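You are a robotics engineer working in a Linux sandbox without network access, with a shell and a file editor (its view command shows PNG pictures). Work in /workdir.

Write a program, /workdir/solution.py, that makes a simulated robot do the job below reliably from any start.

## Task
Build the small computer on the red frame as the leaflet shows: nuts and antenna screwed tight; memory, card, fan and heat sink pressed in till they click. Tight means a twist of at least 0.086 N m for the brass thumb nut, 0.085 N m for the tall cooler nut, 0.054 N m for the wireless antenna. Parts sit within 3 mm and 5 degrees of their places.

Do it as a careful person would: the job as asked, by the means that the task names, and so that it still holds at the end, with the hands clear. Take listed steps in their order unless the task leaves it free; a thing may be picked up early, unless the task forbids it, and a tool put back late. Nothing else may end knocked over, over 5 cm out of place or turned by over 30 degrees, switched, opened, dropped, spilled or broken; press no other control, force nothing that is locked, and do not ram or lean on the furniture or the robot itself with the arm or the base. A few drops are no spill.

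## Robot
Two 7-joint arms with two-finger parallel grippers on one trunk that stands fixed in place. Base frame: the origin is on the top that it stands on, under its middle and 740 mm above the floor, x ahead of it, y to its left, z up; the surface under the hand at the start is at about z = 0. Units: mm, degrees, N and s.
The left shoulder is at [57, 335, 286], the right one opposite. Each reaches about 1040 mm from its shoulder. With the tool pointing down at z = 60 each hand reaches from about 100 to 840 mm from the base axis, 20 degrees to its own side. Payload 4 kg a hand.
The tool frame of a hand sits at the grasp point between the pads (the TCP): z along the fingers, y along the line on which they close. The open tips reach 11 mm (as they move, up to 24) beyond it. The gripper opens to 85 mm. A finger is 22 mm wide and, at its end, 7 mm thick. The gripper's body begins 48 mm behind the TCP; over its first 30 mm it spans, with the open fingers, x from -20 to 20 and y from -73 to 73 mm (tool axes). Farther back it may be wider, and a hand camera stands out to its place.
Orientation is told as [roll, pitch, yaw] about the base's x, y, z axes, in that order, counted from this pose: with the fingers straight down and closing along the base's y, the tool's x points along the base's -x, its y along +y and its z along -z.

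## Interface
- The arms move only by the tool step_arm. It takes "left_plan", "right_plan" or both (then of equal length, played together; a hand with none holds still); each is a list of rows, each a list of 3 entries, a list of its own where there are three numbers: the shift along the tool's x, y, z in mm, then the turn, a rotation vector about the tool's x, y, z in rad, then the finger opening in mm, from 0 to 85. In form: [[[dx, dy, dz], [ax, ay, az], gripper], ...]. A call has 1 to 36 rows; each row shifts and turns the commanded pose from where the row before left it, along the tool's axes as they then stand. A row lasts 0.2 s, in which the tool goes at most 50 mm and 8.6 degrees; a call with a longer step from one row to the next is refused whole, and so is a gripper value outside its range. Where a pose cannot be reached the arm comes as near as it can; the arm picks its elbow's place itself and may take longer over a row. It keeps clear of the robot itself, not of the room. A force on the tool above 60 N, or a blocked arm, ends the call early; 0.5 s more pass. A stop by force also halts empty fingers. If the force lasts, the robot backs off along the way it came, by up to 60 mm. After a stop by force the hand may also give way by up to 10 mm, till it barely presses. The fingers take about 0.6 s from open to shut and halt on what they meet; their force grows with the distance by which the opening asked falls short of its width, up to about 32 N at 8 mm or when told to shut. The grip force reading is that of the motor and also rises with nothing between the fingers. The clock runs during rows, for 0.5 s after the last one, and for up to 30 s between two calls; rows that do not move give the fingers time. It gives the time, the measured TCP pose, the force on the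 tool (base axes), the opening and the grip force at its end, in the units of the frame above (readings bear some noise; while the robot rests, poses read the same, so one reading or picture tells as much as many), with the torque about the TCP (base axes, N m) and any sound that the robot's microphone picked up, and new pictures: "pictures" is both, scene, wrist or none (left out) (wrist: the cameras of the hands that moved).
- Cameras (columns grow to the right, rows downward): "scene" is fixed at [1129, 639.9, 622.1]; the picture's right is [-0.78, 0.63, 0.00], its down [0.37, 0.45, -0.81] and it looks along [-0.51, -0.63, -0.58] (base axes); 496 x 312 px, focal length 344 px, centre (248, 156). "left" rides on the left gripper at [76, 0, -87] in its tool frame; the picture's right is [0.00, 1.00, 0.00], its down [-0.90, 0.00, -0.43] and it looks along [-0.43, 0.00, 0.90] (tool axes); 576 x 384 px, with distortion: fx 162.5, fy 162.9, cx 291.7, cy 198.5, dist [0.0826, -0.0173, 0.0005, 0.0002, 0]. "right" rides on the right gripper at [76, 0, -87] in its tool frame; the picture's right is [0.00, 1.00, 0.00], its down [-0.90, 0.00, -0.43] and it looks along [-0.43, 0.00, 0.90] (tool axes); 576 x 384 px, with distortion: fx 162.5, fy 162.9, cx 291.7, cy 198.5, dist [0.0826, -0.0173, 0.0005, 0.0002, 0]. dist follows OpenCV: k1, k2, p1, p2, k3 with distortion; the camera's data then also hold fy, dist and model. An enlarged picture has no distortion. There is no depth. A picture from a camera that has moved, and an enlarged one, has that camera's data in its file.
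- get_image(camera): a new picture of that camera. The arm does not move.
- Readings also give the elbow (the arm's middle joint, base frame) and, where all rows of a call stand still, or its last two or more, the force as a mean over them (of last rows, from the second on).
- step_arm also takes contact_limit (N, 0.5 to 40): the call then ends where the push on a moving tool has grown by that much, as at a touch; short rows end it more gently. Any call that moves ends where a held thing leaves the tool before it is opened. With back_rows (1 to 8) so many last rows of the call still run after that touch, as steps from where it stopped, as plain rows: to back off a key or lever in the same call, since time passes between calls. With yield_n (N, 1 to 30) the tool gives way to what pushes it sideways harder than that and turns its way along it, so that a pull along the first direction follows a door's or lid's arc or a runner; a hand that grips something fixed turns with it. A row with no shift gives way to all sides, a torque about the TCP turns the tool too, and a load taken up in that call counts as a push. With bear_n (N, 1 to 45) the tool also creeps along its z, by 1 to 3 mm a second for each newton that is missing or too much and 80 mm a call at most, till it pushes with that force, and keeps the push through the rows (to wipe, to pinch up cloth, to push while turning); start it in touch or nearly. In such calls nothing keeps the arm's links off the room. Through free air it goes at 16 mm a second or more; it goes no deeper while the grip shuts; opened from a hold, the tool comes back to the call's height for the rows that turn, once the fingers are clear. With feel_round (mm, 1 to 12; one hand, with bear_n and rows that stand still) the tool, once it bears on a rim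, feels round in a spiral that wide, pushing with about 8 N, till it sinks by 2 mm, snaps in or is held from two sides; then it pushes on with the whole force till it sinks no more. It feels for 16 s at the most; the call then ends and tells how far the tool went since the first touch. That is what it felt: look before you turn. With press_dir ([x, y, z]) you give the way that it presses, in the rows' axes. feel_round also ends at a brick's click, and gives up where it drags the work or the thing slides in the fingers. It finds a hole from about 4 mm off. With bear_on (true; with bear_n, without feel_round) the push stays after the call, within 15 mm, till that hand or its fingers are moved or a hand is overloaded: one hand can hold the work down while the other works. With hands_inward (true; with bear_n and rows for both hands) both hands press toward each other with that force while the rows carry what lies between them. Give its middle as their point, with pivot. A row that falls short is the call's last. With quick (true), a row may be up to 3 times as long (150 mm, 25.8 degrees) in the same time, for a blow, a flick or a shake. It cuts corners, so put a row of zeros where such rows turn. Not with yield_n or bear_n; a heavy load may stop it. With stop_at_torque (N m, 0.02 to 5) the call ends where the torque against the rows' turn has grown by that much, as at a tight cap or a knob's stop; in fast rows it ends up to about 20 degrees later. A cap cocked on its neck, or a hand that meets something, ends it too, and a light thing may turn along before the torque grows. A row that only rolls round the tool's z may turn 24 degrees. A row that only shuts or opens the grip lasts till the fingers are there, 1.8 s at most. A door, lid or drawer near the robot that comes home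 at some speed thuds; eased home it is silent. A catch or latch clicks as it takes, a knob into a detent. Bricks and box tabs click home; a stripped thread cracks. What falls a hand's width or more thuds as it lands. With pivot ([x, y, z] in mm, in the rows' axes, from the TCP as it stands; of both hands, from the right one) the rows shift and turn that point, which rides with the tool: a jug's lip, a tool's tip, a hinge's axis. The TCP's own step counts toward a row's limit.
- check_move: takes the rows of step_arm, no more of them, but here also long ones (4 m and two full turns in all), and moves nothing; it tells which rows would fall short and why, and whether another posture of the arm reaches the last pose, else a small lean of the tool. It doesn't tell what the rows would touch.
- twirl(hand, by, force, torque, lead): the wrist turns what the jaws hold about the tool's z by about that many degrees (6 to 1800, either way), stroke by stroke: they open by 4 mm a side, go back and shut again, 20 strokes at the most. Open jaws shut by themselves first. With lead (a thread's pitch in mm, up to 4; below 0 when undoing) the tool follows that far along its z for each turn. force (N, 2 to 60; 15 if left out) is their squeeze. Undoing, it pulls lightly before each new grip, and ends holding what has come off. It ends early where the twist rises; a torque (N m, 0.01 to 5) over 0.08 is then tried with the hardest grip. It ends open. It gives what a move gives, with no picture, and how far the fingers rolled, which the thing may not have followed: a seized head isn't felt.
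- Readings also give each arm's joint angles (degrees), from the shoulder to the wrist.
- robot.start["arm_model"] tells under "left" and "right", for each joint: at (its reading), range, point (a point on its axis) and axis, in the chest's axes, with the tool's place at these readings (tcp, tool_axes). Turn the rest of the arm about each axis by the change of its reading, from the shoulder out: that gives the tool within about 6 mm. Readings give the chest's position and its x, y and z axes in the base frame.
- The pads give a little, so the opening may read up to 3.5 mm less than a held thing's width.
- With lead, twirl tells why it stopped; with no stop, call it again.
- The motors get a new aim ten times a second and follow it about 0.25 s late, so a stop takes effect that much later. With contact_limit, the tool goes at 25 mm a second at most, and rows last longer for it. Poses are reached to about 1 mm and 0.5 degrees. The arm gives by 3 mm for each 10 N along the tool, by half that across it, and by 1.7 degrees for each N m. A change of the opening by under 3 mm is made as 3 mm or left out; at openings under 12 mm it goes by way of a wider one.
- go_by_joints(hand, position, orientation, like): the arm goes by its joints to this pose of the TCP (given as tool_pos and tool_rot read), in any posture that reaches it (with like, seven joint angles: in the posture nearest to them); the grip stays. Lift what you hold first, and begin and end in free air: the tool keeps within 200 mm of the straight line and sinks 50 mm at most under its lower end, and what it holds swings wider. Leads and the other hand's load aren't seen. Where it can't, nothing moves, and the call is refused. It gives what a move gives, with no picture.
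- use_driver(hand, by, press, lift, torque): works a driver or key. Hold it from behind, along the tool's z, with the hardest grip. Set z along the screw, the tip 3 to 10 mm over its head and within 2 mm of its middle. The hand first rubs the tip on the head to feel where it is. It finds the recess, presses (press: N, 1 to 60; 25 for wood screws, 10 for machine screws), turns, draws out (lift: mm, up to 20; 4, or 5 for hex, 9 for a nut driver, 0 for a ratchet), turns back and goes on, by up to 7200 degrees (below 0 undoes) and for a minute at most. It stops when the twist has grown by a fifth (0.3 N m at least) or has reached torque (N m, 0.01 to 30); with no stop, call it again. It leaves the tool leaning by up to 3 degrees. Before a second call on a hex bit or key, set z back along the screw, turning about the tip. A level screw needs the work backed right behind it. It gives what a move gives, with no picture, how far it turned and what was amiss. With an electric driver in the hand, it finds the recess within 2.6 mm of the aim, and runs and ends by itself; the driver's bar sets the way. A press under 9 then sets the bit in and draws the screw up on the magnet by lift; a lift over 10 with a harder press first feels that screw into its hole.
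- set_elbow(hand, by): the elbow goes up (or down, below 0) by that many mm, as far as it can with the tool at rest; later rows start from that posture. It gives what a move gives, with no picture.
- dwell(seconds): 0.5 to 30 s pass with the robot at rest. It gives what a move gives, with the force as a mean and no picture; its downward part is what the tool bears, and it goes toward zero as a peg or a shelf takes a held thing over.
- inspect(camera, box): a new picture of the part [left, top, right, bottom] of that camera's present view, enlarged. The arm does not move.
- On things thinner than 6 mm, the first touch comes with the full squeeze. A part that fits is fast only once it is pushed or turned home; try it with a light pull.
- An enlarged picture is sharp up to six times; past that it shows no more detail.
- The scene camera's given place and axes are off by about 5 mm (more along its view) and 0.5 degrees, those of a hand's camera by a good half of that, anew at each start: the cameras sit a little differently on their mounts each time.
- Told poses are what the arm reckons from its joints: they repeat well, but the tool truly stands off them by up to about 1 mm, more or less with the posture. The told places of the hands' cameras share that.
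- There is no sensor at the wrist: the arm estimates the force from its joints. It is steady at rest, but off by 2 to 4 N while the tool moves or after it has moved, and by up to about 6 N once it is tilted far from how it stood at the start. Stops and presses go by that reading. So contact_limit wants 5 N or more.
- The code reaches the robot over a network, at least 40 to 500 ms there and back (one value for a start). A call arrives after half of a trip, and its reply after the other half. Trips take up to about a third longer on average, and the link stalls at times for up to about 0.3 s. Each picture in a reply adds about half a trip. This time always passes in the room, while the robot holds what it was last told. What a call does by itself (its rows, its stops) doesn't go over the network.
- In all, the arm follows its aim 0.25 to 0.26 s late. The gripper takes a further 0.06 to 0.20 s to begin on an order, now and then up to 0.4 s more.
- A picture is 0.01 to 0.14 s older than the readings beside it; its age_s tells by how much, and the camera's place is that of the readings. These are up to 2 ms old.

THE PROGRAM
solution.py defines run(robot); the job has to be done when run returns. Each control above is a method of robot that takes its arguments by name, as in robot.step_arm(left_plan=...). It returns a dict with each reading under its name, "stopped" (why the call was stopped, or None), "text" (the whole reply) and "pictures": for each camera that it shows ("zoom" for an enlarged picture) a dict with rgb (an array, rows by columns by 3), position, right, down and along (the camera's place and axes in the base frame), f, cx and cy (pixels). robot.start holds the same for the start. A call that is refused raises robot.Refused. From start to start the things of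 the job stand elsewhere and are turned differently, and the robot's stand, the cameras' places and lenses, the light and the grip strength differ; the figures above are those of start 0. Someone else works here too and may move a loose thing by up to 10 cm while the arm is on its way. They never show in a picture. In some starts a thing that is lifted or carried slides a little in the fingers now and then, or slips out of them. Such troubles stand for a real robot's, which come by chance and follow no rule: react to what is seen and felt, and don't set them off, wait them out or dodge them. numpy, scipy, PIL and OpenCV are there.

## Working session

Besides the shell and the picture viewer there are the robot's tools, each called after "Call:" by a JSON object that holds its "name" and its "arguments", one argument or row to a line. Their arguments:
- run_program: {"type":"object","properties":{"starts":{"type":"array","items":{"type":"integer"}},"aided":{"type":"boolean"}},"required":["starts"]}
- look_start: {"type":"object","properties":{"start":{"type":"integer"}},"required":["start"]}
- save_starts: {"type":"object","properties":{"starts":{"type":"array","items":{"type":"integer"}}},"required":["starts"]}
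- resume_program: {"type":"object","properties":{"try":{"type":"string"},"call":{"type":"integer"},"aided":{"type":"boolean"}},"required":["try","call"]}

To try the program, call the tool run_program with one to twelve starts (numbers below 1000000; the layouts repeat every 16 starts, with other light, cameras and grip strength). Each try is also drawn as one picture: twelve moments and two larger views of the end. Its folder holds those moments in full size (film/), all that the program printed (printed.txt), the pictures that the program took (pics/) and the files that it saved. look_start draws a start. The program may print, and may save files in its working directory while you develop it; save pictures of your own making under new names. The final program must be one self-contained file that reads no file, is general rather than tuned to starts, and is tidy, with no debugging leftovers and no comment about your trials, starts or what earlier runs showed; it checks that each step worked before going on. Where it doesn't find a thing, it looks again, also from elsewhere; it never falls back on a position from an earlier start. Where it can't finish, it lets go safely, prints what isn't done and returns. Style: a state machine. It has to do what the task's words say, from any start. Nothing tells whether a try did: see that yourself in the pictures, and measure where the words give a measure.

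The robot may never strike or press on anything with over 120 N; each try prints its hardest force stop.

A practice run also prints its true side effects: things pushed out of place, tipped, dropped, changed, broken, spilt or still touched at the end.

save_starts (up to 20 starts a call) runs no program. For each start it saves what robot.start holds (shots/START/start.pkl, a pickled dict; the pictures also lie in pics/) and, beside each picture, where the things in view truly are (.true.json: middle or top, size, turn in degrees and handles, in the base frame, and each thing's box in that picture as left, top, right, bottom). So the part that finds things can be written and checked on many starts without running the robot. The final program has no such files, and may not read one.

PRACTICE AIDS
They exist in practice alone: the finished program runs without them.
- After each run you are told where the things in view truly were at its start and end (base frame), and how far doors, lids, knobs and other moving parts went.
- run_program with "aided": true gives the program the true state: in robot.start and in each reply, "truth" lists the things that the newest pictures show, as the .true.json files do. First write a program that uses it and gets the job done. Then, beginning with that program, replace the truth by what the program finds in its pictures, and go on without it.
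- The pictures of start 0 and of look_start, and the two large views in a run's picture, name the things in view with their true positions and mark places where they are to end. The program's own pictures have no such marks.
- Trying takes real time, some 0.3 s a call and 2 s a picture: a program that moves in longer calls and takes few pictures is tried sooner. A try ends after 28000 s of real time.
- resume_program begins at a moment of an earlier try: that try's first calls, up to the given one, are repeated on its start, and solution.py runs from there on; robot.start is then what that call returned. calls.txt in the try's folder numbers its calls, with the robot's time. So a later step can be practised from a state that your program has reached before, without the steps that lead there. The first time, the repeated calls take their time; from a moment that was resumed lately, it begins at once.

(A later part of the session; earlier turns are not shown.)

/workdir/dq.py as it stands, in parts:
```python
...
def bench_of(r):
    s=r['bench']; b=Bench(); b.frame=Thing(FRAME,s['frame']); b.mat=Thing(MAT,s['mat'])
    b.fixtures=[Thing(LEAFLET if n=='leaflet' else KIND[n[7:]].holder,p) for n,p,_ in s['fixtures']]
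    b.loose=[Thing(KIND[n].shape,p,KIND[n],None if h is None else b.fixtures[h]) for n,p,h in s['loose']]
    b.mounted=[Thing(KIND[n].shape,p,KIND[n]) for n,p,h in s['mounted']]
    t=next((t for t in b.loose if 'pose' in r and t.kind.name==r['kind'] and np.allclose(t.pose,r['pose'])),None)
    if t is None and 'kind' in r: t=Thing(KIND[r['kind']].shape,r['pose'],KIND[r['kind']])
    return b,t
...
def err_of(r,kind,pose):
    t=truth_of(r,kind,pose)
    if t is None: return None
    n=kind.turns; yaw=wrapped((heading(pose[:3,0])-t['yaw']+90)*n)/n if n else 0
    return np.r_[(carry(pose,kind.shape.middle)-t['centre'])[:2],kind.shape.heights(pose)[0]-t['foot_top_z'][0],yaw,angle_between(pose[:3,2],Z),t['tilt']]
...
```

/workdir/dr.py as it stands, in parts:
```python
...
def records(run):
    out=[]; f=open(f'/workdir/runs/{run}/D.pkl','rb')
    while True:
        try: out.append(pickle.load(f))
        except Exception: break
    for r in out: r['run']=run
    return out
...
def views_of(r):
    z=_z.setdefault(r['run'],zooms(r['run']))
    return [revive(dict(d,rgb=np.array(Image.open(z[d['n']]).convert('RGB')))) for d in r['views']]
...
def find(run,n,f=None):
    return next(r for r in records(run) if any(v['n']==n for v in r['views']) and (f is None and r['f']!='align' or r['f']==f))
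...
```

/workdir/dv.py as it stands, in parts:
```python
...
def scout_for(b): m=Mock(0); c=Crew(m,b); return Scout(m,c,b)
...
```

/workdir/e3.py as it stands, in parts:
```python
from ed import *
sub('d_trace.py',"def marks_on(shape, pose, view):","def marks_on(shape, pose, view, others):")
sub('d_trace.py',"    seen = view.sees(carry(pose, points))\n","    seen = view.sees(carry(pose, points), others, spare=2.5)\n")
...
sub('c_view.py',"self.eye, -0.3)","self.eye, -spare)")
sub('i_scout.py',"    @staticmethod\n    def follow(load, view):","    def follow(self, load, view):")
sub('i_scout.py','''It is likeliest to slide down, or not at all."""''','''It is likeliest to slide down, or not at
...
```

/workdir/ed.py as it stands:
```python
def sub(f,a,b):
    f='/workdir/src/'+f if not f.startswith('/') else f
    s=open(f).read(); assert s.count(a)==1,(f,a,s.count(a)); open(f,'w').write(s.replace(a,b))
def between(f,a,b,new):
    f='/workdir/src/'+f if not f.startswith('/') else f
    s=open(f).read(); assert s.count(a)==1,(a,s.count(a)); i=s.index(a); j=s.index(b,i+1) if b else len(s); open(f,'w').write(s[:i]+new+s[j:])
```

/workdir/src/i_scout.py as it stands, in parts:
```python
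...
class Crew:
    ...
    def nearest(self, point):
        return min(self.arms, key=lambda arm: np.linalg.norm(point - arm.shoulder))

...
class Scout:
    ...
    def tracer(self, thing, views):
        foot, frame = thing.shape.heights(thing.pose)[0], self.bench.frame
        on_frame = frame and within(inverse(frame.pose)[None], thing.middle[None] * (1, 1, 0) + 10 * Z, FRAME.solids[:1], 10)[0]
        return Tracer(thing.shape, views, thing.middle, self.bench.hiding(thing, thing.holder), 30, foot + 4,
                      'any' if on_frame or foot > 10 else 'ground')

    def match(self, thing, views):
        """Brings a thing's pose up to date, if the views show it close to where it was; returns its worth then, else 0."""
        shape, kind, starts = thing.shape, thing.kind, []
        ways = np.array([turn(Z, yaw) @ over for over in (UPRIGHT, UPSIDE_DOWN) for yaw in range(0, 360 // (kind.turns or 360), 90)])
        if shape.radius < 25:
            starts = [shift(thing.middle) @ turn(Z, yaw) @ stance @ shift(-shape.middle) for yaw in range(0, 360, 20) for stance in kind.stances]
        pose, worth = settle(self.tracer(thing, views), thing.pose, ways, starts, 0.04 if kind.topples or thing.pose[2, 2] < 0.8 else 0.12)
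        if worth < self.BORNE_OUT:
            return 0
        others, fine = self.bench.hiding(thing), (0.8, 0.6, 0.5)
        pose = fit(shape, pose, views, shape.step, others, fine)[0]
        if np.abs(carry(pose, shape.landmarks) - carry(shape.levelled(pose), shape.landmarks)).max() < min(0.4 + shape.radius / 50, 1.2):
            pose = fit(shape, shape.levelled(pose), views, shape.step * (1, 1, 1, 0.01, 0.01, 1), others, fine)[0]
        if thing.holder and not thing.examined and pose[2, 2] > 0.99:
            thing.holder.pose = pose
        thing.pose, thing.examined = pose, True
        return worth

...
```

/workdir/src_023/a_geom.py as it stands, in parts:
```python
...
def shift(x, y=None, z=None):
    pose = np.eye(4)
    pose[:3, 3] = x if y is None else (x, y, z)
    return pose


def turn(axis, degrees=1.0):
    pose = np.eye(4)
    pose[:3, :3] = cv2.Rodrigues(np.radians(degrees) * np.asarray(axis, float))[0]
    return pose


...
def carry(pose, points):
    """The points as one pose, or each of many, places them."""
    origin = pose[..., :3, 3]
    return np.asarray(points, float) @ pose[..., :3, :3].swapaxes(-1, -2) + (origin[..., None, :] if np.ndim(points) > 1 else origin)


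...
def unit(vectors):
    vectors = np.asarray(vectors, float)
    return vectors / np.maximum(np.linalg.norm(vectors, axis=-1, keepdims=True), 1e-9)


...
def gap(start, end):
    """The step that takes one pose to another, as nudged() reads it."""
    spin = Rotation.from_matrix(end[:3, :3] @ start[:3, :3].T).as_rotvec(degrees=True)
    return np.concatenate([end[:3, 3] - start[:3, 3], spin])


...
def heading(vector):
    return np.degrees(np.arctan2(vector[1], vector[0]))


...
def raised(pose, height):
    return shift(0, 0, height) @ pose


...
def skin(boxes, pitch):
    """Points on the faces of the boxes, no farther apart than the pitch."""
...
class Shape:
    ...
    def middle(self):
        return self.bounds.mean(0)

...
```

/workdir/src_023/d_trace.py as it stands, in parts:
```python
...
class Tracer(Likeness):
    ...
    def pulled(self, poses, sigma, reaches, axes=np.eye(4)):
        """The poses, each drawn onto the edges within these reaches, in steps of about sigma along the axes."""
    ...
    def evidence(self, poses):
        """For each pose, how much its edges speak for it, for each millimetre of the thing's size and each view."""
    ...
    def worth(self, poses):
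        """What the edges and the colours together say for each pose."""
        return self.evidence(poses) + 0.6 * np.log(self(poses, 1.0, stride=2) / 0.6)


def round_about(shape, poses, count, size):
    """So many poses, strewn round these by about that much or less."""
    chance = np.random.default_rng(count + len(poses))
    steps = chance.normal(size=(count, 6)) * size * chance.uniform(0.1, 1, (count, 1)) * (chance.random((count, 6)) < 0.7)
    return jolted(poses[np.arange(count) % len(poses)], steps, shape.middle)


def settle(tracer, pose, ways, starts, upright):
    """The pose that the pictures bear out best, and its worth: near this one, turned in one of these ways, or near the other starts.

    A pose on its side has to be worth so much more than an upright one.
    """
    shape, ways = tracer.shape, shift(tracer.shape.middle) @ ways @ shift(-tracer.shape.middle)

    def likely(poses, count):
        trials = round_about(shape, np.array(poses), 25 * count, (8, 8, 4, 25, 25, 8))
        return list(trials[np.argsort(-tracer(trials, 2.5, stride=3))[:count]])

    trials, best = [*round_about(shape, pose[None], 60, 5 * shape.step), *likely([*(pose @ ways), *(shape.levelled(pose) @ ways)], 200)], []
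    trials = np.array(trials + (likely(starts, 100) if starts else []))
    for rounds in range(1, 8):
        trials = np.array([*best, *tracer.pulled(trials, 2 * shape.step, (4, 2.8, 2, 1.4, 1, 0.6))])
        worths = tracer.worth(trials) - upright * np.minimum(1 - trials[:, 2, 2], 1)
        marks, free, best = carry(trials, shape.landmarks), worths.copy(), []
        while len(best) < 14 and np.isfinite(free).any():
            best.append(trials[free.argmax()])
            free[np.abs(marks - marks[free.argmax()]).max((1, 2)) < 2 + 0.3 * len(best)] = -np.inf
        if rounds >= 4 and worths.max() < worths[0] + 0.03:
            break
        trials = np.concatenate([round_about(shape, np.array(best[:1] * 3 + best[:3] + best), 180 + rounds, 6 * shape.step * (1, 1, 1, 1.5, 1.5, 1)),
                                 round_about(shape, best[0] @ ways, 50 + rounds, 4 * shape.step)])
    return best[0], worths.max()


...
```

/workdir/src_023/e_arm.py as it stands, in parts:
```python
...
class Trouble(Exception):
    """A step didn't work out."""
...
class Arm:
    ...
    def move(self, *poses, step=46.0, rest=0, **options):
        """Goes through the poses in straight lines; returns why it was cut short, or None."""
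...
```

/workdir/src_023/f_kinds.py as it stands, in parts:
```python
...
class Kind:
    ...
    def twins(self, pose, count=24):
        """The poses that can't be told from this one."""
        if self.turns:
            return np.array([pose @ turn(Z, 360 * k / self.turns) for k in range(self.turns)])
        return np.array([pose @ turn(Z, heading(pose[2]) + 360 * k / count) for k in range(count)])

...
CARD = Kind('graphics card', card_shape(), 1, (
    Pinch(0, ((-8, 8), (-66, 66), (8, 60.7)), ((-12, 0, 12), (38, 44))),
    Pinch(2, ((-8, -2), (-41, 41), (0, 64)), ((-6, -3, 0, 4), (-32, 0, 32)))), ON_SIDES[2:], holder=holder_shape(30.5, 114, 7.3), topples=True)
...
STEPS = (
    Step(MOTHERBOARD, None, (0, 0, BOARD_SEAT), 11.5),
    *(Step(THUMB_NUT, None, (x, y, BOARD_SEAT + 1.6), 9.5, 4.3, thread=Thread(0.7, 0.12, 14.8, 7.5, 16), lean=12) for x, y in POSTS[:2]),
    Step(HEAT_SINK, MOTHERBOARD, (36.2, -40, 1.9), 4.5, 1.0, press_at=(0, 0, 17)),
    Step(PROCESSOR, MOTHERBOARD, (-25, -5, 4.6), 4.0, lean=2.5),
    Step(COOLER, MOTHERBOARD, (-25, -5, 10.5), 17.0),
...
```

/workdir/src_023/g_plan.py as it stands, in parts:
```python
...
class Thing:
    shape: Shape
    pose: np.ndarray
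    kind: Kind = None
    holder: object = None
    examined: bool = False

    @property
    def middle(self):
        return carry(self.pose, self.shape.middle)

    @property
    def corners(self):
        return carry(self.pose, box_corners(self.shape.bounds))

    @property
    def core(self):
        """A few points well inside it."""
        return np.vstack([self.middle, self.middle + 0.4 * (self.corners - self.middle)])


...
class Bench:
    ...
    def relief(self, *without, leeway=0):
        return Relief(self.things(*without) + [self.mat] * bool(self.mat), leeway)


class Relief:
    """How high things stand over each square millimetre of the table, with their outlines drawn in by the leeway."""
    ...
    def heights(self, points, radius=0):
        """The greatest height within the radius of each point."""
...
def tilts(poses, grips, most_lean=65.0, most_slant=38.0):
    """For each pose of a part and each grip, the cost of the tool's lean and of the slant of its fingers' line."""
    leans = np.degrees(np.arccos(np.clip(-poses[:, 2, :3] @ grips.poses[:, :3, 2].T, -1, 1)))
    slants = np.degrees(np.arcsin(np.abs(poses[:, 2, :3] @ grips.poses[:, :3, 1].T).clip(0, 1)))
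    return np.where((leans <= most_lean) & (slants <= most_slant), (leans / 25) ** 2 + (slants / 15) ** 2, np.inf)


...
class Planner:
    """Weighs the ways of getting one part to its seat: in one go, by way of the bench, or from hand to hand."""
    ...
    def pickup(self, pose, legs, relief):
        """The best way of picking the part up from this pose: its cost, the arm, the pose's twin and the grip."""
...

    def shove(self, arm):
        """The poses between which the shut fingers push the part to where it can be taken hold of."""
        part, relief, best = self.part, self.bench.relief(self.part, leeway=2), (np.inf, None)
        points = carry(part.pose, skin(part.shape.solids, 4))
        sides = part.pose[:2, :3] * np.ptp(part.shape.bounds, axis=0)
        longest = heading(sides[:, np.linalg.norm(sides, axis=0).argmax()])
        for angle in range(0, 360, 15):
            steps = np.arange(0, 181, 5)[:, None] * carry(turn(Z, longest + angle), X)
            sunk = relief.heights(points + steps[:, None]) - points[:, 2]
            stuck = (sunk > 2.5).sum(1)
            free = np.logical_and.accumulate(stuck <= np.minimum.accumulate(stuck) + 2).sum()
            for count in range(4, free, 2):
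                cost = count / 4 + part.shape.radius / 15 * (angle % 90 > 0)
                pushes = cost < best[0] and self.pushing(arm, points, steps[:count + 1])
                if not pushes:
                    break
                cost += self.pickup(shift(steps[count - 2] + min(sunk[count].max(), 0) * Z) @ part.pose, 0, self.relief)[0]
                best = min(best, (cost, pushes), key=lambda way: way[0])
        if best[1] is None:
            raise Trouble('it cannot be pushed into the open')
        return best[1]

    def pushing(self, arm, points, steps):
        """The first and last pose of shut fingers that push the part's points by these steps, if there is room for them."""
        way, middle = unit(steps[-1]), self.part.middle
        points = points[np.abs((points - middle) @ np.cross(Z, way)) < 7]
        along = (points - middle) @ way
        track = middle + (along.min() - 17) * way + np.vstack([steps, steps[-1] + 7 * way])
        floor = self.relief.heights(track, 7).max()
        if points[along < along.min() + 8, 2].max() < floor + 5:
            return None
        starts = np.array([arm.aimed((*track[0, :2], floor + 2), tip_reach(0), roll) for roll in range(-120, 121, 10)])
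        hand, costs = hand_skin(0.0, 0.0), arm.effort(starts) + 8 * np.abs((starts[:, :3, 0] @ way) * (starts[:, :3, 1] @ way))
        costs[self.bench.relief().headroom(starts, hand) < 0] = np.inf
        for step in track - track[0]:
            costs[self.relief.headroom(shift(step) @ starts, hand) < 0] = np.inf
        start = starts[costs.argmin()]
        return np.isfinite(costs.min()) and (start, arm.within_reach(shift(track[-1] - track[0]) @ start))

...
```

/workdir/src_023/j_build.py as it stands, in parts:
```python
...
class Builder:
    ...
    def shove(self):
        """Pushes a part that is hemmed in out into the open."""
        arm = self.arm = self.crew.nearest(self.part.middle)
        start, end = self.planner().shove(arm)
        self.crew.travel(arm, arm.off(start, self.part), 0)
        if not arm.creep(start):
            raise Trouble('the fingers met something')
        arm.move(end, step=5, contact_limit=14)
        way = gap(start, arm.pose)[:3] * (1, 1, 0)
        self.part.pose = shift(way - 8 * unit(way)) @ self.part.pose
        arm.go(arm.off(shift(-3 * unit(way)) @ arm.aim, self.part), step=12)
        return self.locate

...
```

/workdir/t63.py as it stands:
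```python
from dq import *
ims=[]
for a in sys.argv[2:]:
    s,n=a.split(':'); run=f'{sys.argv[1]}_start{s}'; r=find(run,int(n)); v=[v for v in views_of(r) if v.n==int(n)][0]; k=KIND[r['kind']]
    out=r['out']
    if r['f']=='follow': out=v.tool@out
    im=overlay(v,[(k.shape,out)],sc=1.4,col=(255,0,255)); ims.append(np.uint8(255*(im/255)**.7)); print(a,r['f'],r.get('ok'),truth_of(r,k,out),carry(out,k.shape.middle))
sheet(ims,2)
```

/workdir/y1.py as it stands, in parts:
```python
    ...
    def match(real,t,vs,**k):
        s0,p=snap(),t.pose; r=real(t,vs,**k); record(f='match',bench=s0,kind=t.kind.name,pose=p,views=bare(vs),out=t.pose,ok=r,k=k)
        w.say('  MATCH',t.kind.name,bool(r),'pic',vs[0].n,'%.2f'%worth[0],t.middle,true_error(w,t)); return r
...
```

View /workdir/v/b1.png

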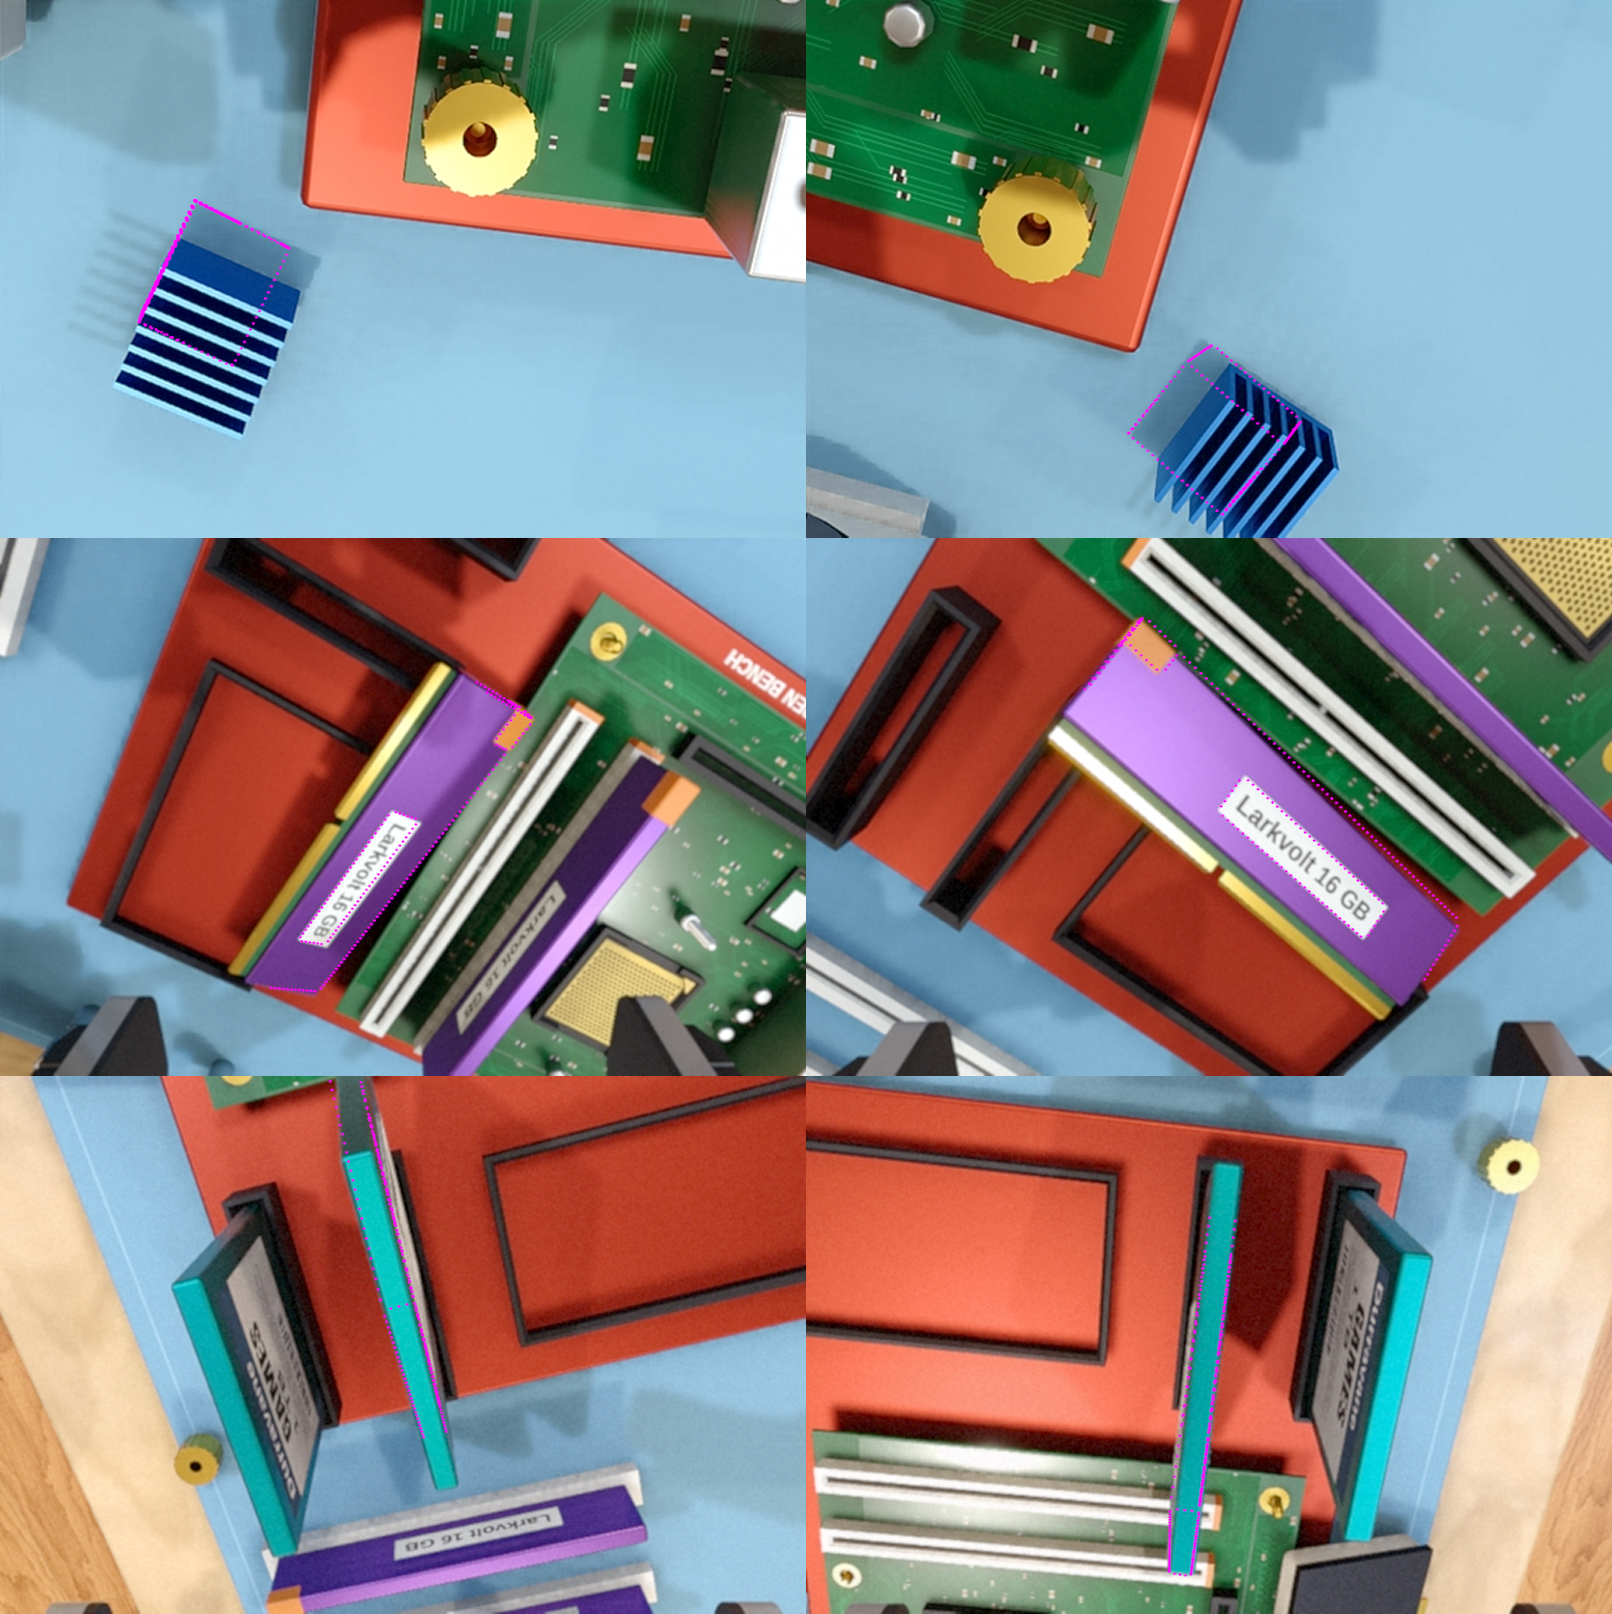

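```bash
cd /workdir && export OMP_NUM_THREADS=1; python3 - <<'E'
from ed import *
sub('d_trace.py',"""        worths = tracer.worth(trials) - upright * np.minimum(1 - trials[:, 2, 2], 1)
        marks, free, best = carry(trials, shape.landmarks), worths.copy(), []
""","""        marks = carry(trials, shape.landmarks)
        worths = tracer.worth(trials) - upright * np.minimum(1 - trials[:, 2, 2], 1) + 0.15 * np.minimum(marks[..., 2].min(1) + 4, 0)
        free, best = worths.copy(), []
""")
sub('d_trace.py',"A pose on its side has to be worth so much more than an upright one.","A pose on its side has to be worth so much more than an upright one, and none sinks into the table.")
E
./build.sh y1.py; cat > t84.py <<'E'
from dv import *
r=find('023_start96',287); b,t=bench_of(r); s=scout_for(b); print(s.match(t,views_of(r)),t.middle,err_of(r,t.kind,t.pose))
for run,n,k in (('023_start102',68,10),('023_start96',314,4),('023_start104',63,9),('022_start81',None,9)):
    if n is None:
        r=[q for q in records(run) if q['f']=='match' and q['kind']=='memory module' and q.get('ok')][-1]
    else: r=find(run,n)
    b,t=bench_of(r); s=scout_for(b)
    if t not in b.loose: b.loose.append(t)
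    if run=='023_start104': s.match(t,views_of(r))
    else: t.pose=r['out']
    P=Planner(b,s.crew,t,STEPS[k]); print(run,t.middle.round(1),'finite tilts',np.isfinite(tilts(t.kind.twins(t.pose),t.kind.grips)).sum())
    for lee in range(0,9): print('  ',lee,'%.1f'%P.pickup(t.pose,0,b.relief(t,leeway=lee))[0],end='')
    print()
    for up in (2,4,6): print('  up',up,['%.1f'%P.pickup(raised(t.pose,up),0,b.relief(t,leeway=lee))[0] for lee in (1,3)],end='')
    print()
E
python3 t84.py
```

```text
1.3894107431340386 [ 572.83 -182.47   13.48] [-0.17  0.53 -1.02 -0.32  0.    0.  ]
023_start102 [615.7 -10.   28.6] finite tilts 566
   0 inf   1 inf   2 inf   3 inf   4 inf   5 inf   6 inf   7 inf   8 inf
  up 2 ['inf', 'inf']  up 4 ['inf', 'inf']  up 6 ['inf', 'inf']
023_start96 [692.6 150.5   7.2] finite tilts 164
   0 inf   1 inf   2 inf   3 inf   4 inf   5 inf   6 inf   7 inf   8 inf
  up 2 ['4.1', '4.1']  up 4 ['4.0', '4.0']  up 6 ['0.0', '0.0']
023_start104 [699.3 101.9  33.5] finite tilts 590
   0 2.3   1 2.0   2 1.0   3 1.0   4 1.0   5 1.0   6 1.0   7 1.0   8 1.0
  up 2 ['2.0', '1.0']  up 4 ['2.0', '1.0']  up 6 ['2.0', '1.0']
022_start81 [685.8 254.9  13.8] finite tilts 608
   0 inf   1 inf   2 inf   3 inf   4 inf   5 inf   6 inf   7 inf   8 inf
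  up 2 ['inf', 'inf']  up 4 ['inf', 'inf']  up 6 ['inf', 'inf']
```

```bash
cd /workdir && export OMP_NUM_THREADS=1; python3 - <<'E'
from ed import *
between('g_plan.py',"    def shove(self, arm):","    def pushing(",'''    def shove(self, arm):
        """The poses between which the shut fingers push the part to where it can be taken hold of. Where it would meet
        something whichever way it goes, a short push may still shake it free."""
        part, relief, best = self.part, self.bench.relief(self.part, leeway=2), (np.inf, None)
        points = carry(part.pose, skin(part.shape.solids, 4))
        sides = part.pose[:2, :3] * np.ptp(part.shape.bounds, axis=0)
        longest = heading(sides[:, np.linalg.norm(sides, axis=0).argmax()])
        for angle in range(0, 360, 15):
            steps = np.arange(0, 181, 5)[:, None] * carry(turn(Z, longest + angle), X)
            sunk = relief.heights(points + steps[:, None]) - points[:, 2]
            stuck = (sunk > 2.5).sum(1)
            caught = np.maximum.accumulate(stuck - np.minimum.accumulate(stuck))
            toll = part.shape.radius / 15 * (angle % 90 > 0) + 20 * sum(way @ unit(steps[1]) > 0.8 for way in part.balks)
            for count in range(4, max((caught <= 2).sum(), 7), 2):
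                cost = toll + count / 4 + (10 + 100 * caught[count] / len(points)) * (caught[count] > 2)
                pushes = cost < best[0] and self.pushing(arm, points, steps[:count + 1])
                if not pushes:
                    break
                cost += min(self.pickup(shift(steps[count - 2] + min(sunk[count].max(), 0) * Z) @ part.pose, 0, self.relief)[0], 30 - count / 2)
                best = min(best, (cost, pushes), key=lambda way: way[0])
        if best[1] is None:
            raise Trouble('it cannot be pushed into the open')
        return best[1]

''')
sub('g_plan.py',"    examined: bool = False\n","    examined: bool = False\n    balks: tuple = ()       # the ways in which it would not be pushed\n")
sub('j_build.py',"""        arm.move(end, step=5, contact_limit=14)
""","""        if arm.move(end, step=5, contact_limit=11):
            self.part.balks += (unit(gap(start, end)[:3]),)
""")
sub('i_scout.py',"""        if thing.holder and not thing.examined and pose[2, 2] > 0.99:""","""        floor = Relief([self.bench.mat]).heights(carry(pose, shape.corners)).min()
        pose = raised(pose, max(floor - 0.8 - shape.heights(pose)[0], 0))
        if thing.holder and not thing.examined and pose[2, 2] > 0.99:""")
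E
./build.sh y1.py; cat > t85.py <<'E'
from dv import *
for run,n,k in (('023_start102',68,10),('022_start81',None,9)):
    if n is None:
        r=[q for q in records(run) if q['f']=='match' and q['kind']=='memory module' and q.get('ok')][-1]
    else: r=find(run,n)
    b,t=bench_of(r); s=scout_for(b)
    if t not in b.loose: b.loose.append(t)
    t.pose=r['out']
    for _ in range(3):
        P=Planner(b,s.crew,t,STEPS[k]); t0=time.process_time()
        try: a,e=P.shove(s.crew.nearest(t.middle))
        except Trouble as x: print(run,x); break
        print(run,t.middle.round(),'start',a[:3,3].round(),'way',gap(a,e)[:3].round(),'%.1fs'%(time.process_time()-t0)); t.balks+=(unit(gap(a,e)[:3]),)
E
python3 t85.py; grep -h "MATCH" runs/022_start*/log.txt | grep True | sed -E 's/.*MATCH (.*) True.*foot ([-+0-9.]+) .*tilt ([0-9]+)\/([0-9]+).*/\1;\2;\4/' | awk -F';' '$3<2{n[$1]++; s[$1]+=$2; if($2<m[$1])m[$1]=$2} END{for(k in n) printf "%s n%d mean %.1f min %.1f\n",k,n[k],s[k]/n[k],m[k]}'
```

```text
023_start102 [616. -10.  29.] start [532.  -3.  49.] way [27. -2.  0.] 1.8s
023_start102 [616. -10.  29.] start [698.   5.  61.] way [-27.  -5.   0.] 1.1s
023_start102 [616. -10.  29.] start [618.  23.  49.] way [ -2. -27.   0.] 1.0s
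022_start81 [686. 255.  14.] start [602. 253.  33.] way [77.  2.  0.] 0.8s
022_start81 [686. 255.  14.] start [602. 253.  33.] way [77.  2.  0.] 0.8s
022_start81 [686. 255.  14.] start [602. 253.  33.] way [77.  2.  0.] 0.8s
cooler n26 mean -0.1 min -1.0
processor n26 mean 0.0 min -0.5
fan n8 mean 0.2 min -0.5
brass thumb nut n44 mean 0.1 min -0.9
graphics card n8 mean 0.0 min -2.5
drive n74 mean -0.4 min -2.0
antenna n32 mean -0.1 min -1.1
power supply n26 mean -0.6 min -1.2
tall cooler nut n48 mean -0.2 min -1.5
motherboard n24 mean 0.1 min -0.6
heat sink n18 mean -0.2 min -0.9
memory module n26 mean -0.0 min -1.4
```

```bash
cd /workdir; sed -n '201,280p' runs/023_start100/log.txt | grep -v "inspect" | cut -c1-175 | sed -E 's/ F \[[^]]*\]//; s/J7 [-0-9.]+//' | head -64
```

```text
== set_back graphics card t256 real 475 TEST
== recover graphics card t256 real 475
#135 t258 step_ l 3  [356.3, -150.5, 110.0] [0.0, -15.4, 97.1] w 13.9  
== locate graphics card t258 real 476
#136 t263 step_ l 23  [399.7, 500.7, 328.3] [0.2, 0.1, -154.2] w 13.9  
#137 t266 step_ r 11  [341.8, -120.2, 111.8] [0.2, 0.0, -142.8] w 85.2  
#139 t270 step_ r 13  [342.9, -107.1, 111.6] [-0.1, -0.1, 137.1] w 85.2  
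  MATCH graphics card True pic 66 0.50 [ 356.1 -117.1    8.3] err [-5.9  1.9] foot +0.3 yaw +67.7 tilt 90/90
== pick graphics card t270 real 490
#141 t275 step_ r 12  [398.4, -500.6, 330.6] [0.1, -0.2, 154.1] w 85.2  
#142 t280 step_ l 26  [351.4, -154.9, 51.5] [0.0, -14.9, 82.8] w 72.4  
  CONFIRM True pic 68 moved [-0.3 -0.9  0.1 -0.   0.   0.4] err [-6.2  1.2] foot +0.4 yaw +85.8 tilt 90/90
#144 t283 step_ l 7 {'contact_limit': 7} [351.5, -155.0, 26.2] [-0.1, -14.9, 83.3] w 72.4  
#145 t284 step_ l 3  [352.2, -155.0, 26.8] [0.0, -14.8, 83.3] w 64.4  
  FOLLOW pic 69 first  err [-1.2 -1.8] foot +0.4 yaw +87.8 tilt 90/90
#147 t286 step_ l 4 {'contact_limit': 22} [351.8, -154.8, 45.1] [0.0, -14.7, 83.3] w 64.4  
== carry graphics card t286 real 508
== pass_on graphics card t286 real 508
#148 t288 step_ l 3  [352.0, -154.6, 110.7] [0.0, -14.7, 83.3] w 64.4  
#149 t295 step_ l 36  [494.7, 9.1, 203.0] [-27.2, -38.2, -32.4] w 64.4  
#150 t297 step_ l 4  [507.9, 24.3, 210.5] [-42.0, -30.1, -11.4] w 64.4  
  FOLLOW pic 70 slid 0.4 2.0  err [0.6 1.7] foot +5.8 yaw -157.2 tilt 55/125
#152 t300 step_ r 11  [508.9, -91.7, 285.7] [-50.1, 7.8, 169.1] w 28.1  
#153 t302 step_ r 4  [520.9, -54.2, 254.1] [-50.1, 7.7, 168.6] w 28.1  
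  CONFIRM True pic 71 moved [ 0.1  0.1  0.   0.1  0.3 -0.3] err [-0.4  1.8] foot +6.1 yaw -157.8 tilt 55/125
#155 t305 step_ r 10 {'contact_limit': 7} [530.4, -25.2, 228.3] [-50.4, 7.3, 168.6] w 28.1  
#156 t306 step_ r 3  [530.5, -25.6, 228.0] [-50.3, 7.3, 168.6] w 16.3  
  FOLLOW pic 72 first  err [-0.4  1.8] foot +5.1 yaw -157.8 tilt 55/125
#158 t308 step_ l 3  [508.1, 23.8, 210.8] [-41.8, -30.2, -11.6] w 72.4  
#159 t310 step_ l 4  [491.7, 75.7, 256.3] [-41.8, -30.3, -11.5] w 72.4  
#160 t315 step_ l 23  [400.5, 500.3, 331.2] [-0.1, -0.2, -154.2] w 72.4  
  FOLLOW pic 73 slid 0.0 0.0  err [-0.5  2.2] foot +4.9 yaw -157.9 tilt 55/125
== carry graphics card t315 real 552
== line_up graphics card t315 real 552
#162 t321 step_ r 22  [650.7, -67.2, 126.7] [0.1, -15.1, -90.5] w 16.3  
  FOLLOW pic 74 slid 0.0 0.0  err [ 1.3 -2.1] foot +0.6 yaw +179.5 tilt 0/178
  ALIGN True pic 74 sup 0.92 by [ 0.6  0.1 -0.5] frame [586.7 -64.    0.4  -0.2] err [1.8 1.8] foot +0.4 yaw -0.2 tilt 0/0
#164 t324 step_ r 5  [650.9, -66.5, 101.5] [0.1, -15.1, -90.0] w 16.3  
  FOLLOW pic 75 slid 0.0 0.0  err [ 1.4 -1.4] foot +0.4 yaw +179.9 tilt 0/178
  ALIGN True pic 75 sup 0.94 by [-0.1  0.1  0.1] frame [586.5 -64.    0.5  -0.2] err [1.7 1.9] foot +0.5 yaw -0.2 tilt 0/0
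== seat graphics card t324 real 571
#166 t326 step_ r 2  [650.9, -66.5, 99.0] [0.1, -15.1, -90.0] w 16.3  
#167 t328 step_ r 8 {'contact_limit': 7} [650.9, -66.6, 95.5] [0.0, -15.4, -90.0] w 16.3  stopped in row 7 (right hand): the force on the tool change
#168 t330 step_ r 6 {'contact_limit': 9} [651.2, -66.0, 94.9] [0.1, -15.1, -90.4] w 16.3  
#169 t347 step_ r 10 {'bear_n': 8, 'feel_round': 3} [654.1, -65.9, 94.7] [0.0, -14.6, -91.4] w 16.3  the right tool went since the first touch: [3.2, 
#170 t348 step_ r 1  [653.4, -67.2, 94.6] [0.0, -14.6, -90.3] w 16.3  
== set_back graphics card t348 real 630 it does not go in
== recover graphics card t348 real 630
#171 t349 step_ r 3  [653.6, -68.2, 166.3] [-0.1, -14.6, -90.3] w 16.3  
#172 t350 step_ r 3  [653.9, -67.0, 170.5] [0.0, -14.5, -90.8] w 16.3  
#173 t352 step_ r 8  [555.7, -13.7, 231.7] [0.0, -0.2, -57.3] w 16.3  
  ALIGN True pic 76 sup 0.92 by [-0.6 -0.6 -0. ] frame [586.  -64.6   0.5  -0.1] err [1.1 1.3] foot +0.5 yaw -0.1 tilt 0/0
== carry graphics card t352 real 637
== line_up graphics card t352 real 638
#175 t356 step_ r 9  [650.3, -66.8, 127.4] [-0.2, -15.0, -90.1] w 16.3  
  FOLLOW pic 77 slid 0.0 0.0  err [ 0.9 -1.7] foot -0.6 yaw +179.8 tilt 0/179
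  ALIGN True pic 77 sup 0.90 by [ 0.7  0.2 -0.2] frame [586.7 -64.2   0.2  -0.2] err [1.8 1.6] foot +0.2 yaw -0.2 tilt 0/0
#177 t359 step_ r 5  [650.8, -66.9, 101.6] [-0.2, -15.0, -90.1] w 16.3  
  FOLLOW pic 78 slid 0.0 0.0  err [ 0.8 -1.9] foot -1.3 yaw +179.8 tilt 0/179
  ALIGN True pic 78 sup 0.94 by [-0.3  0.1  0.2] frame [586.3 -64.2   0.4  -0.2] err [1.5 1.7] foot +0.4 yaw -0.2 tilt 0/0
== seat graphics card t359 real 650
#179 t361 step_ r 2  [651.0, -67.1, 99.6] [-0.2, -15.0, -90.1] w 16.3  
#180 t363 step_ r 8 {'contact_limit': 7} [650.8, -67.0, 94.8] [-0.1, -14.8, -90.1] w 16.3  stopped in row 8 (right hand): the force on the tool chang
#181 t365 step_ r 5 {'contact_limit': 9} [651.6, -66.9, 94.2] [0.0, -14.8, -90.0] w 16.3  stopped in row 5 (right hand): the force on the tool change
```

```bash
cd /workdir && export OMP_NUM_THREADS=1; python3 t63.py 023 100:66 100:67 100:68 100:72 2>&1 | cut -c1-220; cp v/a.png v/b2.png; cat > t86.py <<'E'
from dv import *
r=find('023_start100',66); b,t=bench_of(r); s=scout_for(b); vs=views_of(r); tr=s.tracer(t,vs); sh=t.shape
print('prior',t.middle, t.pose[:3,:3].round(2))
for w in (np.eye(4),turn(X,180)):
    p=r['out']@shift(0,0,36)@w@shift(0,0,-36)
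    tri=tr.pulled(round_about(sh,p[None],60,4*sh.step),2*sh.step,(4,2.8,2,1.4,1,.6)); ws=tr.worth(tri); q=tri[ws.argmax()]
    print('%.2f ev %.2f like %.2f'%(ws.max(),tr.evidence(q[None])[0],tr(q[None],1.,stride=2)[0]),err_of(r,CARD,q))
E
python3 t86.py; grep -h "MATCH graphics card True" runs/02[023]_start*/log.txt | awk '{print $7,$NF}' | sort -k2 | tr '\n' ';'
```

```text
100:66 match 0.49829766647691515 {'name': 'slim graphics card', 'centre': [362.0, -119.0, 8.0], 'size': [136.0, 16.0, 64.0], 'yaw': -97.0, 'tilt': 90, 'foot_top_z': [0.0, 17.0]} [ 356.06 -117.15    8.32]
100:67 match 0.49829766647691515 {'name': 'slim graphics card', 'centre': [362.0, -119.0, 8.0], 'size': [136.0, 16.0, 64.0], 'yaw': -97.0, 'tilt': 90, 'foot_top_z': [0.0, 17.0]} [ 356.06 -117.15    8.32]
100:68 confirm True {'name': 'slim graphics card', 'centre': [362.0, -119.0, 8.0], 'size': [136.0, 16.0, 64.0], 'yaw': -97.0, 'tilt': 90, 'foot_top_z': [0.0, 17.0]} [ 355.81 -117.77    8.45]
100:72 follow None {'name': 'slim graphics card', 'centre': [541.0, -4.0, 209.0], 'size': [136.0, 16.0, 64.0], 'yaw': 155.0, 'tilt': 125, 'foot_top_z': [164.0, 255.0]} [540.57  -2.12 207.98]
prior [ 351.46 -113.95    8.04] [[ 0.    0.12 -0.99]
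 [-0.   -0.99 -0.12]
 [-1.    0.    0.  ]]
0.54 ev 0.47 like 0.67 [-5.91  1.89 -0.06  2.43 90.65 90.  ]
0.80 ev 0.61 like 0.82 [ 1.37  1.03 -0.02 35.65 89.73 90.  ]
0.62 0/0;0.66 0/0;0.66 0/0;0.67 0/0;0.67 0/0;0.68 0/0;0.68 0/0;0.69 0/0;0.69 0/0;0.70 0/0;0.70 0/0;0.70 0/0;0.71 0/0;0.75 0/0;0.76 0/0;0.76 0/0;0.76 0/0;0.78 0/0;0.66 1/0;0.67 1/0;0.70 1/0;0.70 1/0;0.70 1/0;0.72 1/0;0.77 1/0;0.63 103/103;0.69 103/103;0.69 2/0;0.23 4/90;0.67 5/5;0.77 5/5;0.81 5/5;0.85 5/5;0.80 6/5;0.38 72/70;0.44 72/70;0.47 83/82;0.78 87/87;0.31 87/89;0.47 87/89;0.53 87/90;0.65 87/90;0.55 88/88;0.35 88/89;0.31 89/90;0.61 9/171;0.45 90/89;0.50 90/90;0.57 90/90;0.61 90/90;0.62 90/90;0.65 90/90;0.66 90/90;0.69 90/90;0.69 90/90;0.73 90/90;0.73 90/90;0.74 90/90;0.80 90/90;0.83 90/90;0.60 96/96;0.66 97/96;
```

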